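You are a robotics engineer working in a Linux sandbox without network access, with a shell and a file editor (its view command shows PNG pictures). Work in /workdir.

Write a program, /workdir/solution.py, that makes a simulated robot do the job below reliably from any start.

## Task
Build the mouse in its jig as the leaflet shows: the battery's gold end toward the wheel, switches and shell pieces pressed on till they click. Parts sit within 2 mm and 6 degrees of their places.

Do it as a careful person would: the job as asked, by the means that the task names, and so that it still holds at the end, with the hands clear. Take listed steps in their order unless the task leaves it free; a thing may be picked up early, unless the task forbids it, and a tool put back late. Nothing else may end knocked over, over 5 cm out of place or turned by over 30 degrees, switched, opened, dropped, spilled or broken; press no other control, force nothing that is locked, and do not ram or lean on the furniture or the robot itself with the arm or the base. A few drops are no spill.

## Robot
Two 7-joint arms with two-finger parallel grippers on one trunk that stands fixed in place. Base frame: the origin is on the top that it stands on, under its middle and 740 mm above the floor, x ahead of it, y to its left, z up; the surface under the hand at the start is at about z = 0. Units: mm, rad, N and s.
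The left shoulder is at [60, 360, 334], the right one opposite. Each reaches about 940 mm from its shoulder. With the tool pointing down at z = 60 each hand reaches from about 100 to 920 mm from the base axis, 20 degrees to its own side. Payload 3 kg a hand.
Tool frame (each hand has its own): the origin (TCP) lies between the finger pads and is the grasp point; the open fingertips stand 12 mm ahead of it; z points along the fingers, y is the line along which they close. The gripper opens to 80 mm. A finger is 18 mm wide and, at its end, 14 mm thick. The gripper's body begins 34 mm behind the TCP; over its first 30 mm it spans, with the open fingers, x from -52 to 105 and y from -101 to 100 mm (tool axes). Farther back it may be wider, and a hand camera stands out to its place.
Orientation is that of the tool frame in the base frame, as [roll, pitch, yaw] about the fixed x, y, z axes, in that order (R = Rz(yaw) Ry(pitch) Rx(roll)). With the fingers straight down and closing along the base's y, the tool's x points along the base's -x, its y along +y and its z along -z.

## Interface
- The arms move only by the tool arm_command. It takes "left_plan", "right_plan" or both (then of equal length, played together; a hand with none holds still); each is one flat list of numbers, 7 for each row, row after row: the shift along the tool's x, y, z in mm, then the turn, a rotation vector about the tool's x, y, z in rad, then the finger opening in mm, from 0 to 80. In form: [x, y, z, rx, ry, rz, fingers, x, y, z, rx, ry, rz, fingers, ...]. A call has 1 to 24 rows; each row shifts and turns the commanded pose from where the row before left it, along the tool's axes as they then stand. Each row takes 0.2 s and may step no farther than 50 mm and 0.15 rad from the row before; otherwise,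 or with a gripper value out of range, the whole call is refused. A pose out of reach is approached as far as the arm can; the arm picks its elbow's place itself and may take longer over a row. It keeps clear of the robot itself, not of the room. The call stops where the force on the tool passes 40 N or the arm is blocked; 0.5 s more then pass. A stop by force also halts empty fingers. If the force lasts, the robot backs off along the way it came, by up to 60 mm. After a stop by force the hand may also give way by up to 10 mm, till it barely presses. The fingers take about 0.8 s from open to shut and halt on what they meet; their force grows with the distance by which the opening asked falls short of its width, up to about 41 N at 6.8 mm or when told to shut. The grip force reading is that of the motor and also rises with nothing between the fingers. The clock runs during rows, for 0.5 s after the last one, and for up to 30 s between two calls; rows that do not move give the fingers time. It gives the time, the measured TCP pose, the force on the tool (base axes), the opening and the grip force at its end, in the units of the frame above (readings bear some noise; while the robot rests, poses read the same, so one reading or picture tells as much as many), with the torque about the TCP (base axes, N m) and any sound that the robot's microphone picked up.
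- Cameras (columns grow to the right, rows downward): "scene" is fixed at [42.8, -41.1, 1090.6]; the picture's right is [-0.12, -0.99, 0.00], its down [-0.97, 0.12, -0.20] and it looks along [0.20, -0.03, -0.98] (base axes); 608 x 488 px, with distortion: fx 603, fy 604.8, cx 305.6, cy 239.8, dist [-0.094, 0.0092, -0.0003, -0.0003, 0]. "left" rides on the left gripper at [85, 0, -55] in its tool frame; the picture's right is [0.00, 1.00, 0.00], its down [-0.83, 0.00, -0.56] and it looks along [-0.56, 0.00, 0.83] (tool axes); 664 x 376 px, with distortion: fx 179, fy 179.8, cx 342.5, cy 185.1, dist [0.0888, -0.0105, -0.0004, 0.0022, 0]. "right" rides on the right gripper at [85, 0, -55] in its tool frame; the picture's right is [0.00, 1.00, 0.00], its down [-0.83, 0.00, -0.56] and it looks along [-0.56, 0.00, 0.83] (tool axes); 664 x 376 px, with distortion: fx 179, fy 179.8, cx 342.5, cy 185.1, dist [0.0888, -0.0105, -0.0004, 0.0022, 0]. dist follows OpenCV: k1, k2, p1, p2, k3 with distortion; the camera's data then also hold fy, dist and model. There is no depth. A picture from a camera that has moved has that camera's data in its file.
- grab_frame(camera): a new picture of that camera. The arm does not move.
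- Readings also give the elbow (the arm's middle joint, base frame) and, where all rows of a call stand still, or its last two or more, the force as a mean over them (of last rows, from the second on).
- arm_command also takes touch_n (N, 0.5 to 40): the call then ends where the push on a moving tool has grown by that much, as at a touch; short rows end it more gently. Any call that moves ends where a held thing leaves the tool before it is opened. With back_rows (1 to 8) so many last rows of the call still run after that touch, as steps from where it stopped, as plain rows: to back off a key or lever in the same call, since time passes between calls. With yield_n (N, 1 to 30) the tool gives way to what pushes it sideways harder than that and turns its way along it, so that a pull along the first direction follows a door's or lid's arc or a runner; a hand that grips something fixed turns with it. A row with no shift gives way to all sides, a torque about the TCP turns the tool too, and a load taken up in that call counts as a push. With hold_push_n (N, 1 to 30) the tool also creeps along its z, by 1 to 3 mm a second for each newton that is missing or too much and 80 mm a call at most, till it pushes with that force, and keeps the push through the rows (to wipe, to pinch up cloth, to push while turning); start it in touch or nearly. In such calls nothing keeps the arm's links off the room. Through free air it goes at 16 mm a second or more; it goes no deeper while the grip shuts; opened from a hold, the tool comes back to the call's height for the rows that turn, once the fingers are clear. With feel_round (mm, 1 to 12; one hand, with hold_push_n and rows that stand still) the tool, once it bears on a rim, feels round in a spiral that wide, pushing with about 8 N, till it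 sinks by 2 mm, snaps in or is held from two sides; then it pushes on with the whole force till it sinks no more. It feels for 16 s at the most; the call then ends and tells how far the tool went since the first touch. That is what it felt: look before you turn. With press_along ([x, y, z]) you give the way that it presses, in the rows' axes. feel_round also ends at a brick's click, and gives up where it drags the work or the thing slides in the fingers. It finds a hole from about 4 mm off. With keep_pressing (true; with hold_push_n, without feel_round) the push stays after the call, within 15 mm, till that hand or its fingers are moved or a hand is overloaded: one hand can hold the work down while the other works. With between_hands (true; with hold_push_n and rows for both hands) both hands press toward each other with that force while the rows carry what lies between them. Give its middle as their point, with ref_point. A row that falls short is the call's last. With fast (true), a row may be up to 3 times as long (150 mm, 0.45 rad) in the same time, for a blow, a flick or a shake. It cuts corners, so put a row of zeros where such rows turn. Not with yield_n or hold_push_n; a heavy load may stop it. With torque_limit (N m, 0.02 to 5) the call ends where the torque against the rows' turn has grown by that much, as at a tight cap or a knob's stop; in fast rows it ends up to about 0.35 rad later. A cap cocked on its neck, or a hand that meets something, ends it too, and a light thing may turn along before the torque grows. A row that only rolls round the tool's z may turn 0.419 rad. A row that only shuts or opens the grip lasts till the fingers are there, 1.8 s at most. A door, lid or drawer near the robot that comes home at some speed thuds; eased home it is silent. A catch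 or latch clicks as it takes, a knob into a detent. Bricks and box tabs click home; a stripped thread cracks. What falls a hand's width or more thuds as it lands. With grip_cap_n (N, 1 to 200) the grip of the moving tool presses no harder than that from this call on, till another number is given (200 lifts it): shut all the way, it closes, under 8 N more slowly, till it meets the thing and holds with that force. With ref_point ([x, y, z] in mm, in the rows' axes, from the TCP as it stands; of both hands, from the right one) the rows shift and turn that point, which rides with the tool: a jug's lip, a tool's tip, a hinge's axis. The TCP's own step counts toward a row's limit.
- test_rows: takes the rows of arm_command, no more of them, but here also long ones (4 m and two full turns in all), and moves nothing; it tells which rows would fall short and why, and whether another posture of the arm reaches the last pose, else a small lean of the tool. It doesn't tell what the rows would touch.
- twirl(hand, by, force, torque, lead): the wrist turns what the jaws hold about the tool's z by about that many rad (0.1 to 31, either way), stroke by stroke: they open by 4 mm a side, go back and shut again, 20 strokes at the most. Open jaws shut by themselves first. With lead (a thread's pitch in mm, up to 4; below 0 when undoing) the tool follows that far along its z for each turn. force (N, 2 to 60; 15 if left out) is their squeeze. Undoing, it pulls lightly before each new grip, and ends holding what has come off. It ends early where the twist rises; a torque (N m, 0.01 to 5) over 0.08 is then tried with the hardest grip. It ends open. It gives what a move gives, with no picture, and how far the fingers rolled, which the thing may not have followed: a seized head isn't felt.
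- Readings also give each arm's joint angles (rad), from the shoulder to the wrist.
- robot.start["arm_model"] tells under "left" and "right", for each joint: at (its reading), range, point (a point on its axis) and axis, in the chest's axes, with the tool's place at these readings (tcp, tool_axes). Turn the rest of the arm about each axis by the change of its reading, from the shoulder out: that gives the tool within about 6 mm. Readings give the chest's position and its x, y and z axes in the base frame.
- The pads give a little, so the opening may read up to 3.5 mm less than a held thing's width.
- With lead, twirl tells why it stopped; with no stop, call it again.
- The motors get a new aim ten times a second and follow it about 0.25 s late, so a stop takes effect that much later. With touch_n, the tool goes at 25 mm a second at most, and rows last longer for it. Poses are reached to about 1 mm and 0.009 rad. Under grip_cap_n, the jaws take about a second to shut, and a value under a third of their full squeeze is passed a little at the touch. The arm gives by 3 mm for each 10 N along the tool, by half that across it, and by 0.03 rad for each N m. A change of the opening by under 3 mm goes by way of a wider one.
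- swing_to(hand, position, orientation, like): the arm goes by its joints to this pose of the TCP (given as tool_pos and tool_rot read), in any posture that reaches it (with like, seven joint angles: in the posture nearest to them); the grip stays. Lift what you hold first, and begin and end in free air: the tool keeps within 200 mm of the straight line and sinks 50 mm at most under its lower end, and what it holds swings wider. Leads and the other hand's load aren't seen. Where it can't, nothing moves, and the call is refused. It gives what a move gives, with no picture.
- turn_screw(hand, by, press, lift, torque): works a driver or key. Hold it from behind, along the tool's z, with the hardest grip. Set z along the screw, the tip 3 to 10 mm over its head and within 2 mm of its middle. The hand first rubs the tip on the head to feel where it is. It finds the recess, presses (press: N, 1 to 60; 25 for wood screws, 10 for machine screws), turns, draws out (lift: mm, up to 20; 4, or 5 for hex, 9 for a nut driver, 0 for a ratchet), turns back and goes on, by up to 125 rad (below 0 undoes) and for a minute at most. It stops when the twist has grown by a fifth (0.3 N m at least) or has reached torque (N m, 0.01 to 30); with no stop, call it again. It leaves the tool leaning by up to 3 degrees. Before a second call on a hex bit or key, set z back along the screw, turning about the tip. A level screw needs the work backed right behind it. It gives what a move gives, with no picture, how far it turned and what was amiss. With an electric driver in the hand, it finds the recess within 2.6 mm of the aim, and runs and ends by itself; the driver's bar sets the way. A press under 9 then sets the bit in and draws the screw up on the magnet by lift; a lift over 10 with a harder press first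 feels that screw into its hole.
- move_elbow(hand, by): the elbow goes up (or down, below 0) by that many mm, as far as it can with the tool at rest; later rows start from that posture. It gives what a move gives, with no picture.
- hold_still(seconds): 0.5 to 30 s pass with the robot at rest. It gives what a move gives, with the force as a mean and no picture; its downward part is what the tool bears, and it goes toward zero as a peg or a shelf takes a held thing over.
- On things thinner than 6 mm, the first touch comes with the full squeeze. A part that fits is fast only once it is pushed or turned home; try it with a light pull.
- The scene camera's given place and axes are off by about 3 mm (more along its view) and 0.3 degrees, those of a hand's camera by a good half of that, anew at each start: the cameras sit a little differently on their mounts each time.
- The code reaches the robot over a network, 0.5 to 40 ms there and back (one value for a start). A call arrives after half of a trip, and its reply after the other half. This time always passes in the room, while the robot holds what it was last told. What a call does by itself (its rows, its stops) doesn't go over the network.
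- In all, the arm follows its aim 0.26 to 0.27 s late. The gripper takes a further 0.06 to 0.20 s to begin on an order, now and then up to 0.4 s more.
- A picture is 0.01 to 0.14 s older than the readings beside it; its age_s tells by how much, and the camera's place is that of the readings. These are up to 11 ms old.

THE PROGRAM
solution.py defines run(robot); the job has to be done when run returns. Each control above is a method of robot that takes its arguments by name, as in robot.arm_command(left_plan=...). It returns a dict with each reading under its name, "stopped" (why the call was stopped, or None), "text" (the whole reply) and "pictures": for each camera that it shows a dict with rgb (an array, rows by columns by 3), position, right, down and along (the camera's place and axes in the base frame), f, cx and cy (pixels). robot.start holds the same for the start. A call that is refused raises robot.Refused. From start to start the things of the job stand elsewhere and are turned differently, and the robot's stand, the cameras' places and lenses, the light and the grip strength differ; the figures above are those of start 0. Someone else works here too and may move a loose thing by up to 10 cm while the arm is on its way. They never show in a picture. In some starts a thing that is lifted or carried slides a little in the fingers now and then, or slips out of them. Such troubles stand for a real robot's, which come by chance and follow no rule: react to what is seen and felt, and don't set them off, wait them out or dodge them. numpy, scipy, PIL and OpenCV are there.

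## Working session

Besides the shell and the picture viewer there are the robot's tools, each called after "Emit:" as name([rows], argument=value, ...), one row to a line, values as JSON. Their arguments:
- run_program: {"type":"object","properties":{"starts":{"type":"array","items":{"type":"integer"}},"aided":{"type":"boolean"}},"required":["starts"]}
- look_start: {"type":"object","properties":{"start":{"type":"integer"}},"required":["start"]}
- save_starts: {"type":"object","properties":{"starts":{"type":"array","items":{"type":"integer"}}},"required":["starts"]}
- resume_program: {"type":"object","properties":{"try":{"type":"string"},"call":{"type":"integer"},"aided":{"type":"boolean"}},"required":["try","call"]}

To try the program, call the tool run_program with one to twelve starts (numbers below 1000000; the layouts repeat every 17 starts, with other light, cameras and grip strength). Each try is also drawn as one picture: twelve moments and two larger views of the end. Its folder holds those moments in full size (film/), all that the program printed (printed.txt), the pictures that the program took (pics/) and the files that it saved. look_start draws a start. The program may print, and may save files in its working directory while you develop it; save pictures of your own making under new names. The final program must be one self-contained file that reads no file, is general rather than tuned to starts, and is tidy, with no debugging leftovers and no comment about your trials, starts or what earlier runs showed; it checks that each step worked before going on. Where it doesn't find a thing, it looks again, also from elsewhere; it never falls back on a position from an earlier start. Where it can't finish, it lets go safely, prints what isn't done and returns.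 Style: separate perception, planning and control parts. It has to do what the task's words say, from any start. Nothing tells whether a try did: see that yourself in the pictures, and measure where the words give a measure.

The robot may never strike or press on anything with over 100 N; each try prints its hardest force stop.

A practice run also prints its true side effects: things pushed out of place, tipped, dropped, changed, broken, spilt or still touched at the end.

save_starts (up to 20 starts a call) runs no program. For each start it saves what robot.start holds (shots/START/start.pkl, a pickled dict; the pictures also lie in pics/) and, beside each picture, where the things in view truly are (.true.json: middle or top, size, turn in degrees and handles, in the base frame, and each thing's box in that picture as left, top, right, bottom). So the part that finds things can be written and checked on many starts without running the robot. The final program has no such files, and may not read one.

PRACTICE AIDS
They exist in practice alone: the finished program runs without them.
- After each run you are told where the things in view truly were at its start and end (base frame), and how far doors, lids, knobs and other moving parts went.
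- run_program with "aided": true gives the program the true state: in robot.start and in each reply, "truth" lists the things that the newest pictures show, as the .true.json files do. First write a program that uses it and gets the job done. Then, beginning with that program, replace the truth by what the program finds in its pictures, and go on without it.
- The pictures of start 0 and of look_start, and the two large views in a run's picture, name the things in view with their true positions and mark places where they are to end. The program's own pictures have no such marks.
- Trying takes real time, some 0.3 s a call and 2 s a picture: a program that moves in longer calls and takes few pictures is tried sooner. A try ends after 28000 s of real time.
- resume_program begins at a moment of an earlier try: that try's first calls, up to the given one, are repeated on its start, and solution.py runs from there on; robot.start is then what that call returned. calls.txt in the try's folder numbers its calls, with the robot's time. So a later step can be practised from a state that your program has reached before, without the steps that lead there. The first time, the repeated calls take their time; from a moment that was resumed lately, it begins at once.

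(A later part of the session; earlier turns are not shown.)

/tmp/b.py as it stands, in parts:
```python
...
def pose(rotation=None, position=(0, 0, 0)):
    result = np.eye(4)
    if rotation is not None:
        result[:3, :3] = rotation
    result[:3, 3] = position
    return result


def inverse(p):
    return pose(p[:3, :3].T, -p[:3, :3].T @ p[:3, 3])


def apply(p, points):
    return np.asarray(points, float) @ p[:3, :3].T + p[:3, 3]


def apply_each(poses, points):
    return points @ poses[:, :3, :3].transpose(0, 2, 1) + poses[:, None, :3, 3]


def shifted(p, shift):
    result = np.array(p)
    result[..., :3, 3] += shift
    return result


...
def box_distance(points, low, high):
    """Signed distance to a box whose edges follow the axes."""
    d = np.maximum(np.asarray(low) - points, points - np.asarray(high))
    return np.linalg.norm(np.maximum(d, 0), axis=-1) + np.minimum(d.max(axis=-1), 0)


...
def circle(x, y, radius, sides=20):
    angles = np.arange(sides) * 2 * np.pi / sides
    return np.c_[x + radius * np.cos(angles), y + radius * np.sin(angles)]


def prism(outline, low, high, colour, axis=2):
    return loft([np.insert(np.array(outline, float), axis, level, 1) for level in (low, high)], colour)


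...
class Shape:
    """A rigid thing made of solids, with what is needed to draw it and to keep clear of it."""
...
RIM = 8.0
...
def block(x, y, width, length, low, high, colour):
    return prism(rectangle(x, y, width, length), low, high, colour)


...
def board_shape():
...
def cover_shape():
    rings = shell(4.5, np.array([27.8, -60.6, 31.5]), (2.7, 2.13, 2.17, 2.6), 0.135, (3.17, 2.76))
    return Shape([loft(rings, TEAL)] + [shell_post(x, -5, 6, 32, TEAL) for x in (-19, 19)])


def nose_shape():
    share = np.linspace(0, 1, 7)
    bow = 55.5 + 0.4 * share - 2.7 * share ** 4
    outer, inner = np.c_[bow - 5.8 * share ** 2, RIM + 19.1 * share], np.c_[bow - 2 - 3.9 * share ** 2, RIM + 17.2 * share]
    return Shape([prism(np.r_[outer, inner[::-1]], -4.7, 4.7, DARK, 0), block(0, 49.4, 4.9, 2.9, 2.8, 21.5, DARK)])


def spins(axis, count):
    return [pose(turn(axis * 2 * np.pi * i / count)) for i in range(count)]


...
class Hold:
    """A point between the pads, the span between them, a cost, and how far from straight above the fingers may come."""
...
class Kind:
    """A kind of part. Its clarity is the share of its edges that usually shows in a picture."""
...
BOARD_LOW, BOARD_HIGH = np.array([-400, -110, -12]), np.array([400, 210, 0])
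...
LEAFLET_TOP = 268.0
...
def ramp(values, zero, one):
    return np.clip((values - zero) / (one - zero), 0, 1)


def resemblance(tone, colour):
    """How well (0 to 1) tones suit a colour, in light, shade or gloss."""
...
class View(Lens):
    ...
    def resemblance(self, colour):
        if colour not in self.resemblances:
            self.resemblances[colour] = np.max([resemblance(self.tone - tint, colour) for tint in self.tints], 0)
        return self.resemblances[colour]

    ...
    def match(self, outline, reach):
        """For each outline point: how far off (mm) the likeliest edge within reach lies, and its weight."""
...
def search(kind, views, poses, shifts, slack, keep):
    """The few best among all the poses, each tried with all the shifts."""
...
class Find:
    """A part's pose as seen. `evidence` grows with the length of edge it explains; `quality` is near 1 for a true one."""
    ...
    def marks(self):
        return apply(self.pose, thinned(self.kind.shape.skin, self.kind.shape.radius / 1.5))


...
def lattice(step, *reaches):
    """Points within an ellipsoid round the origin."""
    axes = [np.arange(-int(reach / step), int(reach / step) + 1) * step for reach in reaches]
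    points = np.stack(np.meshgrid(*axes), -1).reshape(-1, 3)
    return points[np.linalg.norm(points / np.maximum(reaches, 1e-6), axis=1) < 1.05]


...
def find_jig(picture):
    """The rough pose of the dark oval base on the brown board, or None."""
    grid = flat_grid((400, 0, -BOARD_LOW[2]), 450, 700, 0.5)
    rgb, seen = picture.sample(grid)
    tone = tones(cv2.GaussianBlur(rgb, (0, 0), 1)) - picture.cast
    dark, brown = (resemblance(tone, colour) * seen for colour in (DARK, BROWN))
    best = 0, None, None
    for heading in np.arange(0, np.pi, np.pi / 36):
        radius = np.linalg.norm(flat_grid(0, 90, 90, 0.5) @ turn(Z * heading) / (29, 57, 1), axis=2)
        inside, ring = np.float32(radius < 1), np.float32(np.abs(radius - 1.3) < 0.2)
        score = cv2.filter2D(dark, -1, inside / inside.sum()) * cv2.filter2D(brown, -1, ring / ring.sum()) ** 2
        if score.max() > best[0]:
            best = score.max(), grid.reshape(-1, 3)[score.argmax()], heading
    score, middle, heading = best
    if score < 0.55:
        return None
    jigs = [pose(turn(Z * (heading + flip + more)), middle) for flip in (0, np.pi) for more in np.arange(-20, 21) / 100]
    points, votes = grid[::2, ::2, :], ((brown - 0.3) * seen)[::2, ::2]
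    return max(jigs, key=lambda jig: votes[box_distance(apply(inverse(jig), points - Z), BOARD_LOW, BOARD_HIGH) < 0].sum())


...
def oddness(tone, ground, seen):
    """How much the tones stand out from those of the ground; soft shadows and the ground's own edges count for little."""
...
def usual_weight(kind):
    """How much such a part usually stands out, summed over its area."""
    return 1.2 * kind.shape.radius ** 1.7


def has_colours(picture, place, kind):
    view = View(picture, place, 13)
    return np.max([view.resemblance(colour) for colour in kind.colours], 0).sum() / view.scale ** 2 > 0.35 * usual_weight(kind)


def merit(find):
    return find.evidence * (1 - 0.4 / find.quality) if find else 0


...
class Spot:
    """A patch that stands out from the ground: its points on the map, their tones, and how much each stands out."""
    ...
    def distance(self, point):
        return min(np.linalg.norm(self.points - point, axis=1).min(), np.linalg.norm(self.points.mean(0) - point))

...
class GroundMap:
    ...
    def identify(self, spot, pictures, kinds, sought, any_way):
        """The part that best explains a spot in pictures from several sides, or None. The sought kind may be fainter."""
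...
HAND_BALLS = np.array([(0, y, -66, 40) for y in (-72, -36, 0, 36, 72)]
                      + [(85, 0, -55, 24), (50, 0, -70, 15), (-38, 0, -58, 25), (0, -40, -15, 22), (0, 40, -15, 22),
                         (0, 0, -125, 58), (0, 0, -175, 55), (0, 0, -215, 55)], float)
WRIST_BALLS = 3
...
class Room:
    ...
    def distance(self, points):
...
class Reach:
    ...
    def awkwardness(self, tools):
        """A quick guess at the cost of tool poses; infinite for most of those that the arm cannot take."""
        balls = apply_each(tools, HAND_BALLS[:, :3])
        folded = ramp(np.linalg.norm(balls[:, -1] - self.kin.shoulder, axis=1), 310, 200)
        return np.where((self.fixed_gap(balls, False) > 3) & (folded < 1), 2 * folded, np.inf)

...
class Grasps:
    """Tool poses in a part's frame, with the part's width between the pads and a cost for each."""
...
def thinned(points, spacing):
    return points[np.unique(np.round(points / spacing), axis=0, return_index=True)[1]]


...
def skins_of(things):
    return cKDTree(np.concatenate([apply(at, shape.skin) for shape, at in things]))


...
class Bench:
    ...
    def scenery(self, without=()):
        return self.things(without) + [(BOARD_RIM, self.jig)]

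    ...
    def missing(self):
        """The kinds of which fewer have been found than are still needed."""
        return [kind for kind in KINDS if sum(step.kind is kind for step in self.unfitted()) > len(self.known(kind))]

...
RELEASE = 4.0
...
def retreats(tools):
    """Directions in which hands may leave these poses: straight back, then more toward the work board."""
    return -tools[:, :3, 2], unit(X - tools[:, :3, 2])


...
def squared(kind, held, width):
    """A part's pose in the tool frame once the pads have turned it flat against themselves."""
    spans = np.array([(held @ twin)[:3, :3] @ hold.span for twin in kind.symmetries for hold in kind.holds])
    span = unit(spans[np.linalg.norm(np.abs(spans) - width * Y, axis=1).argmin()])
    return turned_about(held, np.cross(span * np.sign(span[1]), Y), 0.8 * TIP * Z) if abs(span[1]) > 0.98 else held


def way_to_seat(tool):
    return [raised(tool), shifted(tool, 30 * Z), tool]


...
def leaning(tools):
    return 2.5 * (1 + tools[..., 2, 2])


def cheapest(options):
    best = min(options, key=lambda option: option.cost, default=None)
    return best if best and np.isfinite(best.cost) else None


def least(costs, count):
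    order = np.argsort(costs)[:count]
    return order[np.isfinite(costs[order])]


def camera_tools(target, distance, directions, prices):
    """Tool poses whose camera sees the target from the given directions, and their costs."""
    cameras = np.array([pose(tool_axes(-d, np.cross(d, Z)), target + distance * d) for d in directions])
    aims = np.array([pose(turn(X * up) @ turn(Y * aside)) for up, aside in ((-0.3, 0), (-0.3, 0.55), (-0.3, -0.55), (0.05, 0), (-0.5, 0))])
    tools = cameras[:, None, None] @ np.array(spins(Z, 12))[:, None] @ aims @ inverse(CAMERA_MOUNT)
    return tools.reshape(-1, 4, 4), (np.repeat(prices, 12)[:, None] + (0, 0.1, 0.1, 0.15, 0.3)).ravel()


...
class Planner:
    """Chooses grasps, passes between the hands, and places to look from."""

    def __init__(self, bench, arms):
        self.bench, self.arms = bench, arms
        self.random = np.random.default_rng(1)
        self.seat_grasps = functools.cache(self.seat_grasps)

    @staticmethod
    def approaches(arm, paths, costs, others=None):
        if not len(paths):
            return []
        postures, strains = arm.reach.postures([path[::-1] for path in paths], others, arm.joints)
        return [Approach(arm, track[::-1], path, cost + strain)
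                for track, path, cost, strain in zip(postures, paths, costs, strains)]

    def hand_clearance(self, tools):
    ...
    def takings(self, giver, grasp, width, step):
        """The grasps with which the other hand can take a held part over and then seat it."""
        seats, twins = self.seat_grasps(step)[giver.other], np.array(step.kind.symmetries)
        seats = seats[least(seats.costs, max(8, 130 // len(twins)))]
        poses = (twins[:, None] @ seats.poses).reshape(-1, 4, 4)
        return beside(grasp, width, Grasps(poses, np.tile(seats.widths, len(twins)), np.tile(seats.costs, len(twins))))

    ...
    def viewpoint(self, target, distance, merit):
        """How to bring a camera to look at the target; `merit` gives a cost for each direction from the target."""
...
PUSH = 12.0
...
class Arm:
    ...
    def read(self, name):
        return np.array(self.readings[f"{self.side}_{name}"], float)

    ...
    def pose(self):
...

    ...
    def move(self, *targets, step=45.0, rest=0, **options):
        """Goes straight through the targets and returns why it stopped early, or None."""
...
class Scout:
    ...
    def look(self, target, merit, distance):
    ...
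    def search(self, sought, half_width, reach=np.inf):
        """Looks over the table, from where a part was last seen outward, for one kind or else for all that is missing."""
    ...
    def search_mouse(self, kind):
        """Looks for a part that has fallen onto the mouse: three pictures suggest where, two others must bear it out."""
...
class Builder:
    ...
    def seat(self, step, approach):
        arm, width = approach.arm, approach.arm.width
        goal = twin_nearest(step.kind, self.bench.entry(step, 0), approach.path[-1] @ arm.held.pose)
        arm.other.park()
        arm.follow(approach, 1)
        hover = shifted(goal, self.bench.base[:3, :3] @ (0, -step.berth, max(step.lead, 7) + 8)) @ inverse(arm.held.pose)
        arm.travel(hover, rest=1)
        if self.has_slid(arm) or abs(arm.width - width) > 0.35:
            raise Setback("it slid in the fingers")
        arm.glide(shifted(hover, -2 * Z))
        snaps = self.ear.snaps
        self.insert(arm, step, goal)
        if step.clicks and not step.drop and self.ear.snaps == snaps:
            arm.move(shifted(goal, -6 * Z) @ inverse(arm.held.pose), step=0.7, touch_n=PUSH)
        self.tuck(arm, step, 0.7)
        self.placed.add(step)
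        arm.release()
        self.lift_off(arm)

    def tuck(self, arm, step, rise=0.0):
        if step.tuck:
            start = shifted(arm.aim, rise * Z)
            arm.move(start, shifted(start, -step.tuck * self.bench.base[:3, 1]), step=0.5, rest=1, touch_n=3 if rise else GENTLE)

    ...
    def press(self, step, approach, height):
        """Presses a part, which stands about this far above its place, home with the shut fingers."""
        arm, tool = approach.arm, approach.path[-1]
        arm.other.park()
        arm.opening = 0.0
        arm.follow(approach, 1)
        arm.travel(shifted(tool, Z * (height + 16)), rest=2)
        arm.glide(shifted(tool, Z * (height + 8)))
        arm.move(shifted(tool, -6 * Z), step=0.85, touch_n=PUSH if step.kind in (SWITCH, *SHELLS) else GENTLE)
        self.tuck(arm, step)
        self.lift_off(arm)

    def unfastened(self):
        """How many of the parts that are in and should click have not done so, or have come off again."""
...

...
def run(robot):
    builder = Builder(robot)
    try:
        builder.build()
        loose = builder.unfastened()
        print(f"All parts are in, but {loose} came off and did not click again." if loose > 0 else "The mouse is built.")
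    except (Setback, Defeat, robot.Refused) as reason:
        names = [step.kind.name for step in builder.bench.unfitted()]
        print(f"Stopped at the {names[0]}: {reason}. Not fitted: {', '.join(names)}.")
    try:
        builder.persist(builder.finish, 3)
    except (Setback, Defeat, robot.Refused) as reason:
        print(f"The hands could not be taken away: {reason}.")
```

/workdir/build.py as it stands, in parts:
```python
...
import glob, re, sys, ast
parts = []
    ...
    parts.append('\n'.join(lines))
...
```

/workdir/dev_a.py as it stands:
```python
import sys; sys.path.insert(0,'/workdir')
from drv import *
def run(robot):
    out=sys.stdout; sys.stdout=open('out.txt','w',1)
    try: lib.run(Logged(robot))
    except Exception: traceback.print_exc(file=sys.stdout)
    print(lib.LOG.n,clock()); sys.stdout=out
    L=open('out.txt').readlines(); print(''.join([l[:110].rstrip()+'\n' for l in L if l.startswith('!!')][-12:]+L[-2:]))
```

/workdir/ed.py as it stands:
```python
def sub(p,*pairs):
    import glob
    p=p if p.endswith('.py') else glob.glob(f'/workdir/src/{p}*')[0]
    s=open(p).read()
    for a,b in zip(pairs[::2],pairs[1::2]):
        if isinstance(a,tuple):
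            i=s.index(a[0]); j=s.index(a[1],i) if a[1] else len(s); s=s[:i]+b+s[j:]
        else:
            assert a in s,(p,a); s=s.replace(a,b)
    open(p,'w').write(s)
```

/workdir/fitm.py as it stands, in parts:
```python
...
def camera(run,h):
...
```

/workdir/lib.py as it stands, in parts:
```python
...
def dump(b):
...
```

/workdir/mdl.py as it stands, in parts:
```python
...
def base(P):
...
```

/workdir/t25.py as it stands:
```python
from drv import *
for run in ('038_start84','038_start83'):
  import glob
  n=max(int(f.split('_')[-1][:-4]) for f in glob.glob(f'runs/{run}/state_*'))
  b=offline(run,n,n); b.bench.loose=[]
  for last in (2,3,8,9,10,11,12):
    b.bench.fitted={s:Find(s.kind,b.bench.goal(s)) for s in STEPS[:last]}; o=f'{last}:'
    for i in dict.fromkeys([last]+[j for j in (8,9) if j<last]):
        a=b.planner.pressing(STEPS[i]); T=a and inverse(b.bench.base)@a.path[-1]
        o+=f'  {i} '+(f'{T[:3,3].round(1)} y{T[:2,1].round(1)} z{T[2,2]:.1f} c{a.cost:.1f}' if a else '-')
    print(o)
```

```bash
cd /workdir && cp -r src src_bak41 && cat > e.py <<'E'
from ed import sub
sub('42',"""        core = local[(np.hypot(local[:, 0], local[:, 2]) < max(2 + reach / 6, np.hypot(local[:, 0], local[:, 2]).min() + 1)) & (np.abs(local[:, 1]) < reach), 1]
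""","""        off_axis = np.hypot(local[:, 0], local[:, 2])
        core = local[(off_axis < max(2 + reach / 6, off_axis.min() + 1)) & (np.abs(local[:, 1]) < reach), 1]
""",
"""    middles = np.float32(axes @ a.mean(1).T)[..., None], np.float32(local @ b.mean(1).T + axes @ relative[:, :3, 3:])[:, :, None]
    halves = np.float32(np.abs(axes) @ np.ptp(a, axis=1).T)[..., None], np.float32(np.abs(local) @ np.ptp(b, axis=1).T)[:, :, None]
""","""    middles = (np.float32(axes @ a.mean(1).T)[..., None],
               np.float32(local @ b.mean(1).T + axes @ relative[:, :3, 3:])[:, :, None])
    halves = (np.float32(np.abs(axes) @ np.ptp(a, axis=1).T)[..., None],
              np.float32(np.abs(local) @ np.ptp(b, axis=1).T)[:, :, None])
""")
sub('44',"""        return free, grasps.widths + RELEASE * (1 + (wide < narrow)), np.minimum(wide, narrow) + grasps.costs + 0.6 * leaning(grasps.poses)
""","""        costs = np.minimum(wide, narrow) + grasps.costs + 0.6 * leaning(grasps.poses)
        return free, grasps.widths + RELEASE * (1 + (wide < narrow)), costs
""",
"""        room = np.minimum(bench.room.distance(ends + 80 * Z), 130) + np.minimum(skins_of(bench.scenery([find])).query(ends)[0], 30)
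""","""        room = np.minimum(bench.room.distance(ends + 80 * Z), 130)
        room += np.minimum(skins_of(bench.scenery([find])).query(ends)[0], 30)
""",
"""        rays = apply(held.pose, thinned(shape.skin, shape.radius / 3))[:, None, None] + ASPECTS[:, None] * np.geomspace(2, 100, 14)[:, None]
""","""        marks = apply(held.pose, thinned(shape.skin, shape.radius / 3))
        rays = marks[:, None, None] + ASPECTS[:, None] * np.geomspace(2, 100, 14)[:, None]
""",
"""        tools, costs = map(np.concatenate, zip(*(camera_tools(target, distance + further, directions, merit(directions) + further / 70)
                                                 for further in (0, 35, 80))))
""","""        shells = [camera_tools(target, distance + more, directions, price(directions) + more / 70) for more in (0, 35, 80)]
        tools, costs = map(np.concatenate, zip(*shells))
""","def viewpoint(self, target, distance, merit)","def viewpoint(self, target, distance, price)","`merit` gives","`price` gives",
"""        return cheapest([option for arm in self.arms for option in self.approaches(
            arm, [way_to_seat(tool) for tool in tools[chosen]], costs[chosen] + 0.001 * np.linalg.norm(foot - arm.pose[:3, 3]))])
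""","""        ways, found = [way_to_seat(tool) for tool in tools[chosen]], []
        for arm in self.arms:
            found += self.approaches(arm, ways, costs[chosen] + 0.001 * np.linalg.norm(foot - arm.pose[:3, 3]))
        return cheapest(found)
""")
sub('61',"def look(self, target, merit, distance)","def look(self, target, price, distance)","viewpoint(target, distance, merit)","viewpoint(target, distance, price)",
"""            try:
                if promise > 1.2""","""            with contextlib.suppress(Setback):
                if promise > 1.2""",
"""            except Setback as reason:
                print('  !! search', reason)
                continue
""","",
"""        places = [place for place in apply(self.bench.base, lattice(20, 30, 60, 0)) if has_colours(pictures[0], place + DECK * Z, kind)]
        for place, height in itertools.product(sorted(places, key=lambda place: np.linalg.norm(place - self.last_seen)), (4, 15)):
""","""        places = apply(self.bench.base, lattice(20, 30, 60, 0))
        places = [place for place in places if has_colours(pictures[0], place + DECK * Z, kind)]
        places.sort(key=lambda place: np.linalg.norm(place - self.last_seen))
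        for place, height in itertools.product(places, (4, 15)):
""")
sub('15',('LENS = Kind(','LEFT_BUTTON, RIGHT'),'''LENS = Kind(
    "lens", 0.45, Shape([block(0, 0, 18, 12, 0, 3.8, CLEAR), block(0, 0, 12, 4.8, 3.8, 15, CLEAR)]),
    [Hold((0, 0, 14), 5 * Y), Hold((0, 0, 14.6), 12 * X, 0.6),
     Hold((0, 0, 2), 12 * Y, 0.5), Hold((0, 0, 2), 18 * X, 0.5)],
    symmetries=spins(Z, 2))
CIRCUIT = Kind(
    "circuit board", 0.4, board_shape(),
    [Hold((0, 34, 12), 14 * X), Hold((0, 34, 14), 10 * Y, 0.4),
     Hold((0, 29, 1), 44 * X, 0.5), Hold((0, 13, 1), 26 * X, 0.6), Hold((0, 26, 1), 40 * Y, 0.5)])
SWITCH = Kind(
    "switch", 0.55, Shape([block(0, 0, 5.9, 12.7, 0, 8.7, RED), block(0, 0, 2.7, 2, 8.7, 9.5, CREAM)]),
    [Hold((0, 0, 6.6), 13 * Y), Hold((0, 0, 6.6), 6 * X), Hold((0, 0, 2), 13 * Y, 0.2), Hold((0, 4, 4.4), 6 * X, 0.3),
     Hold((0, 0, 8.1), 13 * Y, 1.2), Hold((0, 0, 0.2), 13 * Y, 0.5), Hold((0, 4, 0.2), 6 * X, 0.5)],
    symmetries=spins(Z, 2))
WHEEL = Kind(
    "wheel", 0.4, Shape([prism(circle(0, 0, 11.6, 28), -3.5, 3.5, DARK, 0),
                         prism(circle(0, 0, 8.7), -3.6, 3.6, GREY, 0), prism(circle(0, 0, 1.4, 12), -7, 7, GREY, 0)]),
    [Hold((0, 0, 7.5), 7 * X), Hold((0, 0, 0), 23 * Y, 0.5)],
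    symmetries=[a @ b for a in spins(X, 12) for b in spins(Z, 2)], round_about=X, mirrors=0.45)
BATTERY = Kind(
    "battery", 0.62, Shape([prism(circle(0, 0, 7), -24.2, 9.7, BLUE, 1), prism(circle(0, 0, 7), 9.7, 24.3, GOLD, 1),
                            prism(circle(0, 0, 2.4, 12), 24.3, 25.8, STEEL, 1)]),
    [Hold((0, 0, 0), 14 * X), Hold((0, -13, 0), 14 * X, 0.4), Hold((0, 13, 0), 14 * X, 0.4)],
    symmetries=spins(Y, 24), round_about=Y)
WEIGHT = Kind(
    "weight", 0.4, Shape([prism(circle(0, 0, 5.45), -6.9, 6.9, STEEL)]),
    [Hold((0, 0, 5.4), 11 * X), Hold((0, 0, 0), 11 * X)],
    symmetries=[a @ b for a in spins(Z, 12) for b in spins(X, 2)], round_about=Z, mirrors=0.7)
KEY = Kind(
    "speed key", 0.62, Shape([block(0, 0, 5.8, 2.1, 0, 25, ORANGE),
                              prism([(3, 24.3), (3, 26.4), (-13, 27.9), (-13, 25.8)], -4.5, 4.5, ORANGE, 0)]),
    [Hold((0, 0, 5), 2 * Y), Hold((0, 0, 12), 2 * Y), Hold((0, 0, 5), 6 * X, 0.3),
     Hold((0, -5, 26.1), 9 * X), Hold((0, -5, 26.1), (0, 16, -1.5), 0.4)])
NOSE = Kind(
    "nose strip", 0.4, nose_shape(),
    [Hold((0, 54.1, 10), 9 * X, 0.1), Hold((0, 53, 17), 9 * X), Hold((0, 50, 23), 9 * X, 0.1)], mirrors=0.35)
''','COVER = Kind("palm cover", 0.57, cover_shape(), [','COVER = Kind(\n    "palm cover", 0.57, cover_shape(),\n    [')
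E
python e.py; cat > wrap.py <<'E'
import tokenize,io,ast,glob,re,sys
W=120
def once(text,skip):
    L=text.split('\n'); toks=[t for t in tokenize.generate_tokens(io.StringIO(text).readline) if t.type not in(tokenize.NL,tokenize.COMMENT)]
    stack=[]; C={}; fs=0
    for p,t,n in zip([None]+toks,toks,toks[1:]+[None]):
        name=tokenize.tok_name[t.type]
        if stack and not fs and p.end[0]==t.start[0] and t.string not in ')]}':
            pen=0 if t.string in('for',) else .3 if p.string==',' else .4 if t.string in('if','and','or','else') else .8 if t.string in('+','-','&','|') and p.string not in ('(','[',',','=','*') else None
            if pen is not None: C.setdefault(t.start[0],[]).append((len(stack)+pen,t.start[1],stack[-1]))
        fs+=(name=='FSTRING_START')-(name=='FSTRING_END')
        if t.type==tokenize.OP and t.string in '([{': stack.append(n.start[1])
        if t.type==tokenize.OP and t.string in ')]}': stack.pop()
    for i,l in enumerate(L,1):
        if len(l)>W and l not in skip and not re.match(r"\s*print\(('|LOG)",l):
            c=[(d-col/150,col,ind) for d,col,ind in C.get(i,[]) if col<=W+1 and ind+len(l)-col<=W and len(l)-col>10]
            if not c: skip.add(l); print('MANUAL',l); continue
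            d,col,ind=min(c); L[i-1:i]=[l[:col].rstrip(),' '*ind+l[col:]]; print('\n'.join(L[i-1:i+1])); return '\n'.join(L)
for f in sorted(glob.glob('src/*.py')):
    s0=s=open(f).read(); skip=set()
    while (r:=once(s,skip)): s=r
    assert ast.dump(ast.parse(s))==ast.dump(ast.parse(s0))
    if len(sys.argv)>1: open(f,'w').write(s)
E
python wrap.py
```

```text
    return prism([(inner, 2.7), (outer, 2.7), (outer, top - 4.5), (inner, top)], y - length / 2,
                 y + length / 2, colour, 1)
    outer, inner = np.c_[bow - 5.8 * share ** 2, RIM + 19.1 * share], np.c_[bow - 2 - 3.9 * share ** 2,
                                                                            RIM + 17.2 * share]
    holds = [Hold((side * 18.8, 14.5, 10), 10 * Y), Hold((side * 19.4, 14.5, 7.5), 10 * Y),
             Hold((side * 19.5, 14.5, 3.5), 10 * Y),
             Hold((side * 16, 30.5, 13), (side * -21, 51, 0), 0, 0.8),
             Hold((side * 17, 30.5, 13), (side * -13, 53, 0), 0.2, 0.8)]
FINGER_BOXES = np.array([((-9, 0, -6), (9, 14, TIP)), ((-10, 8, -14), (10, 20, -6)),
                         ((-10.5, 11, -37), (10.5, 26, -14))])
                       ((20, -14, -90), (100, 14, -66)), ((73, -17, -75), (100, 17, -47)),
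                       ((85, -17, -88), (114, 17, -56))], float)
        points = np.array(list(itertools.product(*map(np.linspace, low, high,
                                                      np.ceil((high - low) / spacing).astype(int) + 1))))
    return (hue * ramp(tone[..., 0], darkest - 0.3, darkest) * ramp(tone[..., 0], brightest + 0.3,
                                                                    brightest)).astype(np.float32)
        grey, brown = (cKDTree(tone[:, 1:]).query_ball_point(tints + tint, 0.045, return_length=True)
                       for tint in (0, BOARD_TINT))
        columns = points, pixels, across, (lengths / np.maximum(counts,
                                                                1))[edge], (seen < 0).any(0), crease, ends[edge], shares
        return halfway(pose(turn(-self.bias[3:]) @ stated[:3, :3], stated[:3, 3] - self.bias[:3]),
                       data["tool"] @ CAMERA_MOUNT)
        maps = np.pad(edge_maps(view, kind, slack), ((0, 0), (border, border), (border, border)),
                      constant_values=CHANCE)
MANUAL     """A part's pose as seen. `evidence` grows with the length of edge it explains; `quality` is near 1 for a true one."""
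    return max(jigs,
               key=lambda jig: votes[box_distance(apply(inverse(jig), points - Z), BOARD_LOW, BOARD_HIGH) < 0].sum())
MANUAL     """How much the tones stand out from those of the ground; soft shadows and the ground's own edges count for little."""
    return np.max([view.resemblance(colour) for colour in kind.colours],
                  0).sum() / view.scale ** 2 > 0.35 * usual_weight(kind)
        return self.weights * np.maximum(np.max([resemblance(self.tones, c) for c in kind.colours], 0),
                                         0.6 * (kind is WEIGHT))
        flat = self.camera + (points - self.camera) * (self.camera[2] - self.frame[2, 3]) / (self.camera[2]
                                                                                             - points[..., 2:])
        return tuple(np.clip(np.round(apply(inverse(self.frame), flat)[..., 1::-1]), 0,
                             len(self.grid) - 1).astype(int).T)
            at_corner = (np.abs(apply(inverse(self.bench.jig), points.mean(0))
                                - (BOARD_LOW, BOARD_HIGH)).min(0) < 20).all()
            found.append(Spot(self.camera, points, self.tone[pixels],
                              np.minimum(oddness[pixels] - 0.12, 0.6) / (1 + 9 * at_corner)))
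MANUAL         """The part that best explains a spot in pictures from several sides, or None. The sought kind may be fainter."""
        finds = [find for find in finds if find.quality > 0.4 and self.accounts_for(find, spot)
                 and self.bench.is_possible(find)]
        leads = [(min(spot.weight / 60, 1) + max(map(spot.promise, kinds)), spot) for ground in self.maps
                 for spot in ground.spots()
            gaps += [np.maximum.reduce([0.566 * z - 0.824 * x, z - LEAFLET_TOP, np.abs(y) - 265]), 190 - x,
                     635 - np.abs(y)]
MANUAL         radii, in_hand, top = self.kin.radii[number], number < len(HAND_BALLS) - WRIST_BALLS, self.kin.shoulder * (1, -1, 1)
        vias = a + self.random.uniform(0.1, 0.9, spread.shape) * (b - a) + self.random.normal(0, spread,
                                                                                              (len(spread), 7))
        detours = sum(np.linalg.norm(tools[2:] - tools[i], axis=1) + 60 * np.abs(vias - end).max(1)
                      for i, end in enumerate((a, b)))
MANUAL     """Centres the fingers on whatever lies between them at these poses: the poses that would hold it, widths and costs."""
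    points, found = np.float32(apply(find.pose,
                                     thinned(find.kind.shape.skin, max(1, find.kind.shape.radius / 18)))).T, []
        apart = [np.maximum(np.maximum(a[0] - b[1], b[0] - a[1]), 0)
                 for a, b in ([span(v, side) for side in sides] for v in (x, z))]
        solids = [(apply(inverse(self.base) @ at, shape.vertices), shape.triangles, shape.colours)
                  for shape, at in members]
MANUAL         """Whether the hand's body passes the room and the ground along straight ways through these poses of one attitude."""
MANUAL         """The cost of having a hand at each of these poses, which lie near one another. Fingers may brush the ground."""
    aims = np.array([pose(turn(X * up) @ turn(Y * aside))
                     for up, aside in ((-0.3, 0), (-0.3, 0.55), (-0.3, -0.55), (0.05, 0), (-0.5, 0))])
        return Grasps(shifted(tools, starts - tips), np.full(len(tools), self.SPREAD),
                      costs + self.prices[way])[costs < 2.8]
        number, ways, costs = np.tile(np.arange(len(costs)),
                                      2), np.concatenate(retreats(grasps.poses)), np.r_[costs, costs + 2]
                chosen = chosen[np.isfinite(self.bench.crowding(*hands, [find]))
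                                & (gaps_to_points(*hands, skin, True) > 0)]
        found = [pick for arm in self.arms
                 for pick in self.picks(arm, find, options, openings, costs + seats[arm].costs[number])]
                for i in list(dict.fromkeys(number[least(costs + arm.reach.awkwardness(options.poses),
                                                         len(costs))]))[:260]:
MANUAL         """How to set one finger behind a part that cannot be grasped, and the stroke that pushes it toward more room."""
        relays.costs += [self.takings(giver.other, *hold, step).costs.min(initial=np.inf)
                         for hold in zip(relays.poses, relays.widths)]
MANUAL         """How to lay a held part on a free spot: as it hangs, or as suits the step, or else tipped so that it topples."""
        pairs = zip(*(self.approaches(arm, [[backed(t, STAND_OFF), backed(t, 40), t] for t in tool[chosen]],
                                      costs[chosen] / 4)
MANUAL                 take.width, take.opening, take.grasp = takings.widths[i], takings.widths[i] + 1.5 * RELEASE, takings.poses[i]
        shells = [camera_tools(target, distance + more, directions, price(directions) + more / 70)
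                  for more in (0, 35, 80)]
        costs += np.exp(-(self.bench.room.distance(apply_each(tools, HAND_BALLS[:, :3]))
                          - HAND_BALLS[:, 3]).min(1) / 25)
                find = max(ground.identify(spot, pictures, kinds, sought, any_way), find if any_way
                           else None, key=merit)
MANUAL         """Looks over the table, from where a part was last seen outward, for one kind or else for all that is missing."""
        searches = [lambda: self.search(kind, 560, 120), lambda: self.search(kind, 390),
                    lambda: self.search_mouse(kind),
MANUAL         """Looks for a part that has fallen onto the mouse: three pictures suggest where, two others must bear it out."""
MANUAL         """Finds the mouse, which has some play in the jig, and the newest part in it: from two sides, then from four."""
            mouse = find_near(self.bench.mouse(), pictures, self.bench.base, others, reach=(3, 3, 0),
                              sway=(0, 0, 0.031),
                    find = find_near(step.kind, self.mouse_pictures, part.pose, things, reach=(1, 1, 0), sway=(0, 0, 0),
                                     leeway=RESTING)
        arm.held = Find(find.kind, squared(find.kind, shifted(inverse(tool) @ find.pose, -error), approach.width),
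                        quality=1.0)
        find = find_near(arm.held.kind, pictures, arm.held.pose, self.bench.things(), arm.side, (4, 2, 4),
                         (0.1, 0.4, 0.1), leeway)
        hover = shifted(goal,
                        self.bench.base[:3, :3] @ (0, -step.berth, max(step.lead, 7) + 8)) @ inverse(arm.held.pose)
            arm.move(start, shifted(start, -step.tuck * self.bench.base[:3, 1]), step=0.5, rest=1, touch_n=3 if rise
                     else GENTLE)
MANUAL                 pops, approach = self.ear.pops, step.clicks and self.unfastened() > spare and self.planner.pressing(step)
        print(f"All parts are in, but {loose} came off and did not click again." if loose > 0
              else "The mouse is built.")
```

```bash
cd /workdir && cat > e.py <<'E'
from ed import sub
sub('15',"""    return prism([(inner, 2.7), (outer, 2.7), (outer, top - 4.5), (inner, top)], y - length / 2, y + length / 2, colour, 1)""",
"""    profile = [(inner, 2.7), (outer, 2.7), (outer, top - 4.5), (inner, top)]
    return prism(profile, y - length / 2, y + length / 2, colour, 1)""",
"""    outer, inner = np.c_[bow - 5.8 * share ** 2, RIM + 19.1 * share], np.c_""","""    outer = np.c_[bow - 5.8 * share ** 2, RIM + 19.1 * share]
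    inner = np.c_""")
sub('17',"""        points = np.array(list(itertools.product(*map(np.linspace, low, high, np.ceil((high - low) / spacing).astype(int) + 1))))""",
"""        counts = np.ceil((high - low) / spacing).astype(int) + 1
        points = np.array(list(itertools.product(*map(np.linspace, low, high, counts))))""")
sub('20',"""    return (hue * ramp(tone[..., 0], darkest - 0.3, darkest) * ramp(tone[..., 0], brightest + 0.3, brightest)).astype(np.float32)""",
"""    light = ramp(tone[..., 0], darkest - 0.3, darkest) * ramp(tone[..., 0], brightest + 0.3, brightest)
    return (hue * light).astype(np.float32)""",
"""        columns = points, pixels, across, (lengths / np.maximum(counts, 1))[edge], (""","""        steps = lengths / np.maximum(counts, 1)
        columns = points, pixels, across, steps[edge], (""")
sub('24',"A part's pose as seen. `evidence` grows with the length of edge it explains; `quality` is near 1 for a true one.","A part's pose as seen. `evidence` grows with the edges that it explains; `quality` is near 1 for a true one.")
sub('26',"""    points, votes = grid[::2, ::2, :], ((brown - 0.3) * seen)[::2, ::2]
    return max(jigs, key=lambda jig: votes[box_distance(apply(inverse(jig), points - Z), BOARD_LOW, BOARD_HIGH) < 0].sum())""",
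"""    points, votes = grid[::2, ::2] - Z, ((brown - 0.3) * seen)[::2, ::2]
    return max(jigs, key=lambda jig: votes[box_distance(apply(inverse(jig), points), BOARD_LOW, BOARD_HIGH) < 0].sum())""",
"How much the tones stand out from those of the ground; soft shadows and the ground's own edges count for little.","How much the tones stand out from the ground's; soft shadows and the ground's own edges count for little.",
"""    return np.max([view.resemblance(colour) for colour in kind.colours], 0).sum() / view.scale ** 2 > 0.35 * usual_weight(kind)""",
"""    area = np.max([view.resemblance(colour) for colour in kind.colours], 0).sum() / view.scale ** 2
    return area > 0.35 * usual_weight(kind)""",
"""        flat = self.camera + (points - self.camera) * (self.camera[2] - self.frame[2, 3]) / (self.camera[2] - points[..., 2:])
        return tuple(np.clip(np.round(apply(inverse(self.frame), flat)[..., 1::-1]), 0, len(self.grid) - 1).astype(int).T)""",
"""        stretch = (self.camera[2] - self.frame[2, 3]) / (self.camera[2] - points[..., 2:])
        flat = apply(inverse(self.frame), self.camera + (points - self.camera) * stretch)
        return tuple(np.clip(np.round(flat[..., 1::-1]), 0, len(self.grid) - 1).astype(int).T)""",
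"""            at_corner = (np.abs(apply(inverse(self.bench.jig), points.mean(0)) - (BOARD_LOW, BOARD_HIGH)).min(0) < 20).all()
            found.append(Spot(self.camera, points, self.tone[pixels], np.minimum(oddness[pixels] - 0.12, 0.6) / (1 + 9 * at_corner)))""",
"""            middle = apply(inverse(self.bench.jig), points.mean(0))
            at_corner = (np.abs(middle - (BOARD_LOW, BOARD_HIGH)).min(0) < 20).all()
            weights = np.minimum(oddness[pixels] - 0.12, 0.6) / (1 + 9 * at_corner)
            found.append(Spot(self.camera, points, self.tone[pixels], weights))""",
"The part that best explains a spot in pictures from several sides, or None. The sought kind may be fainter.","The part that best explains a spot seen from several sides, or None. The sought kind may be fainter.",
"""        finds = [find for find in finds if find.quality > 0.4 and self""","""        finds = [find for find in finds
                 if find.quality > 0.4 and self""",
"kinds)), spot) for ground in self.maps for spot","kinds)), spot)\n                 for ground in self.maps for spot")
sub('40',"""            gaps += [np.maximum.reduce([0.566 * z - 0.824 * x, z - LEAFLET_TOP, np.abs(y) - 265]), 190 - x,""",
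"""            leaflet = np.maximum.reduce([0.566 * z - 0.824 * x, z - LEAFLET_TOP, np.abs(y) - 265])
            gaps += [leaflet, 190 - x,""",
"""        radii, in_hand, top = self.kin.radii[number], number < len(HAND_BALLS) - WRIST_BALLS, self.kin.shoulder * (1, -1, 1)""",
"""        radii, in_hand = self.kin.radii[number], number < len(HAND_BALLS) - WRIST_BALLS
        top = self.kin.shoulder * (1, -1, 1)""",
"* (b - a) + self.random.normal(0, spread,","* (b - a)\n        vias += self.random.normal(0, spread,")
sub('42',"Centres the fingers on whatever lies between them at these poses: the poses that would hold it, widths and costs.","Centres the fingers on whatever lies between them at these poses, and keeps the poses that would hold it.",
"""    points, found = np.float32(apply(find.pose, thinned(find.kind.shape.skin, max(1, find.kind.shape.radius / 18)))).T, []""",
"""    shape, found = find.kind.shape, []
    points = np.float32(apply(find.pose, thinned(shape.skin, max(1, shape.radius / 18)))).T""",
"Whether the hand's body passes the room and the ground along straight ways through these poses of one attitude.","Whether the hand's body passes the room and the ground on straight ways through poses of one attitude.",
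"The cost of having a hand at each of these poses, which lie near one another. Fingers may brush the ground.","The cost of a hand at each of these poses, which lie near one another. Fingers may brush the ground.")
sub('44',"""        return Grasps(shifted(tools, starts - tips), np.full(len(tools), self.SPREAD), costs + self.prices[way])[costs < 2.8]""",
"""        options = Grasps(shifted(tools, starts - tips), np.full(len(tools), self.SPREAD), costs + self.prices[way])
        return options[costs < 2.8]""",
"""        number, ways, costs = np.tile(np.arange(len(costs)), 2), np.concatenate(retreats(grasps.poses)), np.r_[costs, costs + 2]""",
"""        number, costs = np.tile(np.arange(len(costs)), 2), np.r_[costs, costs + 2]
        ways = np.concatenate(retreats(grasps.poses))""",
"""                for i in list(dict.fromkeys(number[least(costs + arm.reach.awkwardness(options.poses), len(costs))]))[:260]:""",
"""                order = least(costs + arm.reach.awkwardness(options.poses), len(costs))
                for i in list(dict.fromkeys(number[order]))[:260]:""",
"How to set one finger behind a part that cannot be grasped, and the stroke that pushes it toward more room.","How to set a finger behind a part that cannot be grasped, and the stroke that pushes it toward more room.",
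"How to lay a held part on a free spot: as it hangs, or as suits the step, or else tipped so that it topples.","How to lay a held part on a free spot: as it hangs, as suits the step, or else tipped so that it topples.",
"""                take.width, take.opening, take.grasp = takings.widths[i], takings.widths[i] + 1.5 * RELEASE, takings.poses[i]""",
"""                take.width, take.grasp = takings.widths[i], takings.poses[i]
                take.opening = take.width + 1.5 * RELEASE""",
"""        costs += np.exp(-(self.bench.room.distance(apply_each(tools, HAND_BALLS[:, :3])) - HAND_BALLS[:, 3]).min(1) / 25)""",
"""        gaps = self.bench.room.distance(apply_each(tools, HAND_BALLS[:, :3])) - HAND_BALLS[:, 3]
        costs += np.exp(-gaps.min(1) / 25)""")
sub('61',"""                find = max(ground.identify(spot, pictures, kinds, sought, any_way), find if any_way else None, key=merit)""",
"""                fresh = ground.identify(spot, pictures, kinds, sought, any_way)
                find = max(fresh, find, key=merit) if any_way else fresh""",
"Looks over the table, from where a part was last seen outward, for one kind or else for all that is missing.","Looks over the table, outward from where a part was last seen, for one kind or for all that is missing.",
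"""        searches = [lambda: self.search(kind, 560, 120), lambda: self.search(kind, 390), lambda: self.search_mouse(kind),
                    self""","""        searches = [lambda: self.search(kind, 560, 120), lambda: self.search(kind, 390),
                    lambda: self.search_mouse(kind), self""",
"Looks for a part that has fallen onto the mouse: three pictures suggest where, two others must bear it out.","Looks for a part that has fallen onto the mouse: three pictures suggest where, two more must bear it out.",
"Finds the mouse, which has some play in the jig, and the newest part in it: from two sides, then from four.","Finds the mouse, which has play in the jig, and the newest part in it: from two sides, then from four.",
"""others, reach=(3, 3, 0), sway=(0, 0, 0.031),
                              leeway""","""others,
                              reach=(3, 3, 0), sway=(0, 0, 0.031), leeway""",
"part.pose, things, reach=(1, 1, 0)","part.pose, things,\n                                     reach=(1, 1, 0)")
sub('62',"""        arm.held = Find(find.kind, squared(find.kind, shifted(inverse(tool) @ find.pose, -error), approach.width), quality=1.0)""",
"""        held = squared(find.kind, shifted(inverse(tool) @ find.pose, -error), approach.width)
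        arm.held = Find(find.kind, held, quality=1.0)""",
"arm.side, (4, 2, 4), (0.1, 0.4, 0.1), leeway)","arm.side,\n                         reach=(4, 2, 4), sway=(0.1, 0.4, 0.1), leeway=leeway)",
"""        hover = shifted(goal, self.bench.base[:3, :3] @ (0, -step.berth, max(step.lead, 7) + 8)) @ inverse(arm.held.pose)""",
"""        above = self.bench.base[:3, :3] @ (0, -step.berth, max(step.lead, 7) + 8)
        hover = shifted(goal, above) @ inverse(arm.held.pose)""",
("    def tuck(","    @staticmethod"),"""    def tuck(self, arm, step, rise, force):
        if step.tuck:
            start = shifted(arm.aim, rise * Z)
            arm.move(start, shifted(start, -step.tuck * self.bench.base[:3, 1]), step=0.5, rest=1, touch_n=force)
            print('   tuck', (arm.pose - start)[:3, 3] @ self.bench.base[:3, :3], arm.force)

""","self.tuck(arm, step, 0.7)","self.tuck(arm, step, 0.7, 3.0)","self.tuck(arm, step)\n","self.tuck(arm, step, 0.0, PUSH)\n",
"""                pops, approach = self.ear.pops, step.clicks""","""                pops = self.ear.pops
                approach = step.clicks""",
"""        loose = builder.unfastened()
        print(f"All parts are in, but {loose} came off and did not click again." if loose > 0 else "The mouse is built.")""",
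"""        if builder.unfastened() > 0:
            print(f"All parts are in, but {builder.unfastened()} came off and did not click again.")
        else:
            print("The mouse is built.")""")
E
python e.py; python wrap.py w | grep MANUAL; python build.py /tmp/b.py; python lint.py /tmp/b.py 120; grep -n "steps\b" src/20_view.py; python t25.py | head -3; cp dev_a.py solution.py
```

```text
2905 lines; longest 120 ; over 130: 0
0 over 120
183:        steps = lengths / np.maximum(counts, 1)
184:        columns = points, pixels, across, steps[edge], (seen < 0).any(0), crease, ends[edge], shares
206:        steps = (np.arange(self.size) - self.middle) / self.scale
207:        grid = np.dstack([*np.meshgrid(steps, steps), np.full((self.size, self.size), self.focal / self.scale)])
2:  2 [-18.6  37.   32.2] y[-0.  1.] z-1.0 c0.6
3:  3 [18.6 37.  32.2] y[-0.  1.] z-1.0 c0.6
8:  8 [ 0.  23.2 49.6] y[ 1. -0.] z-1.0 c0.6
```

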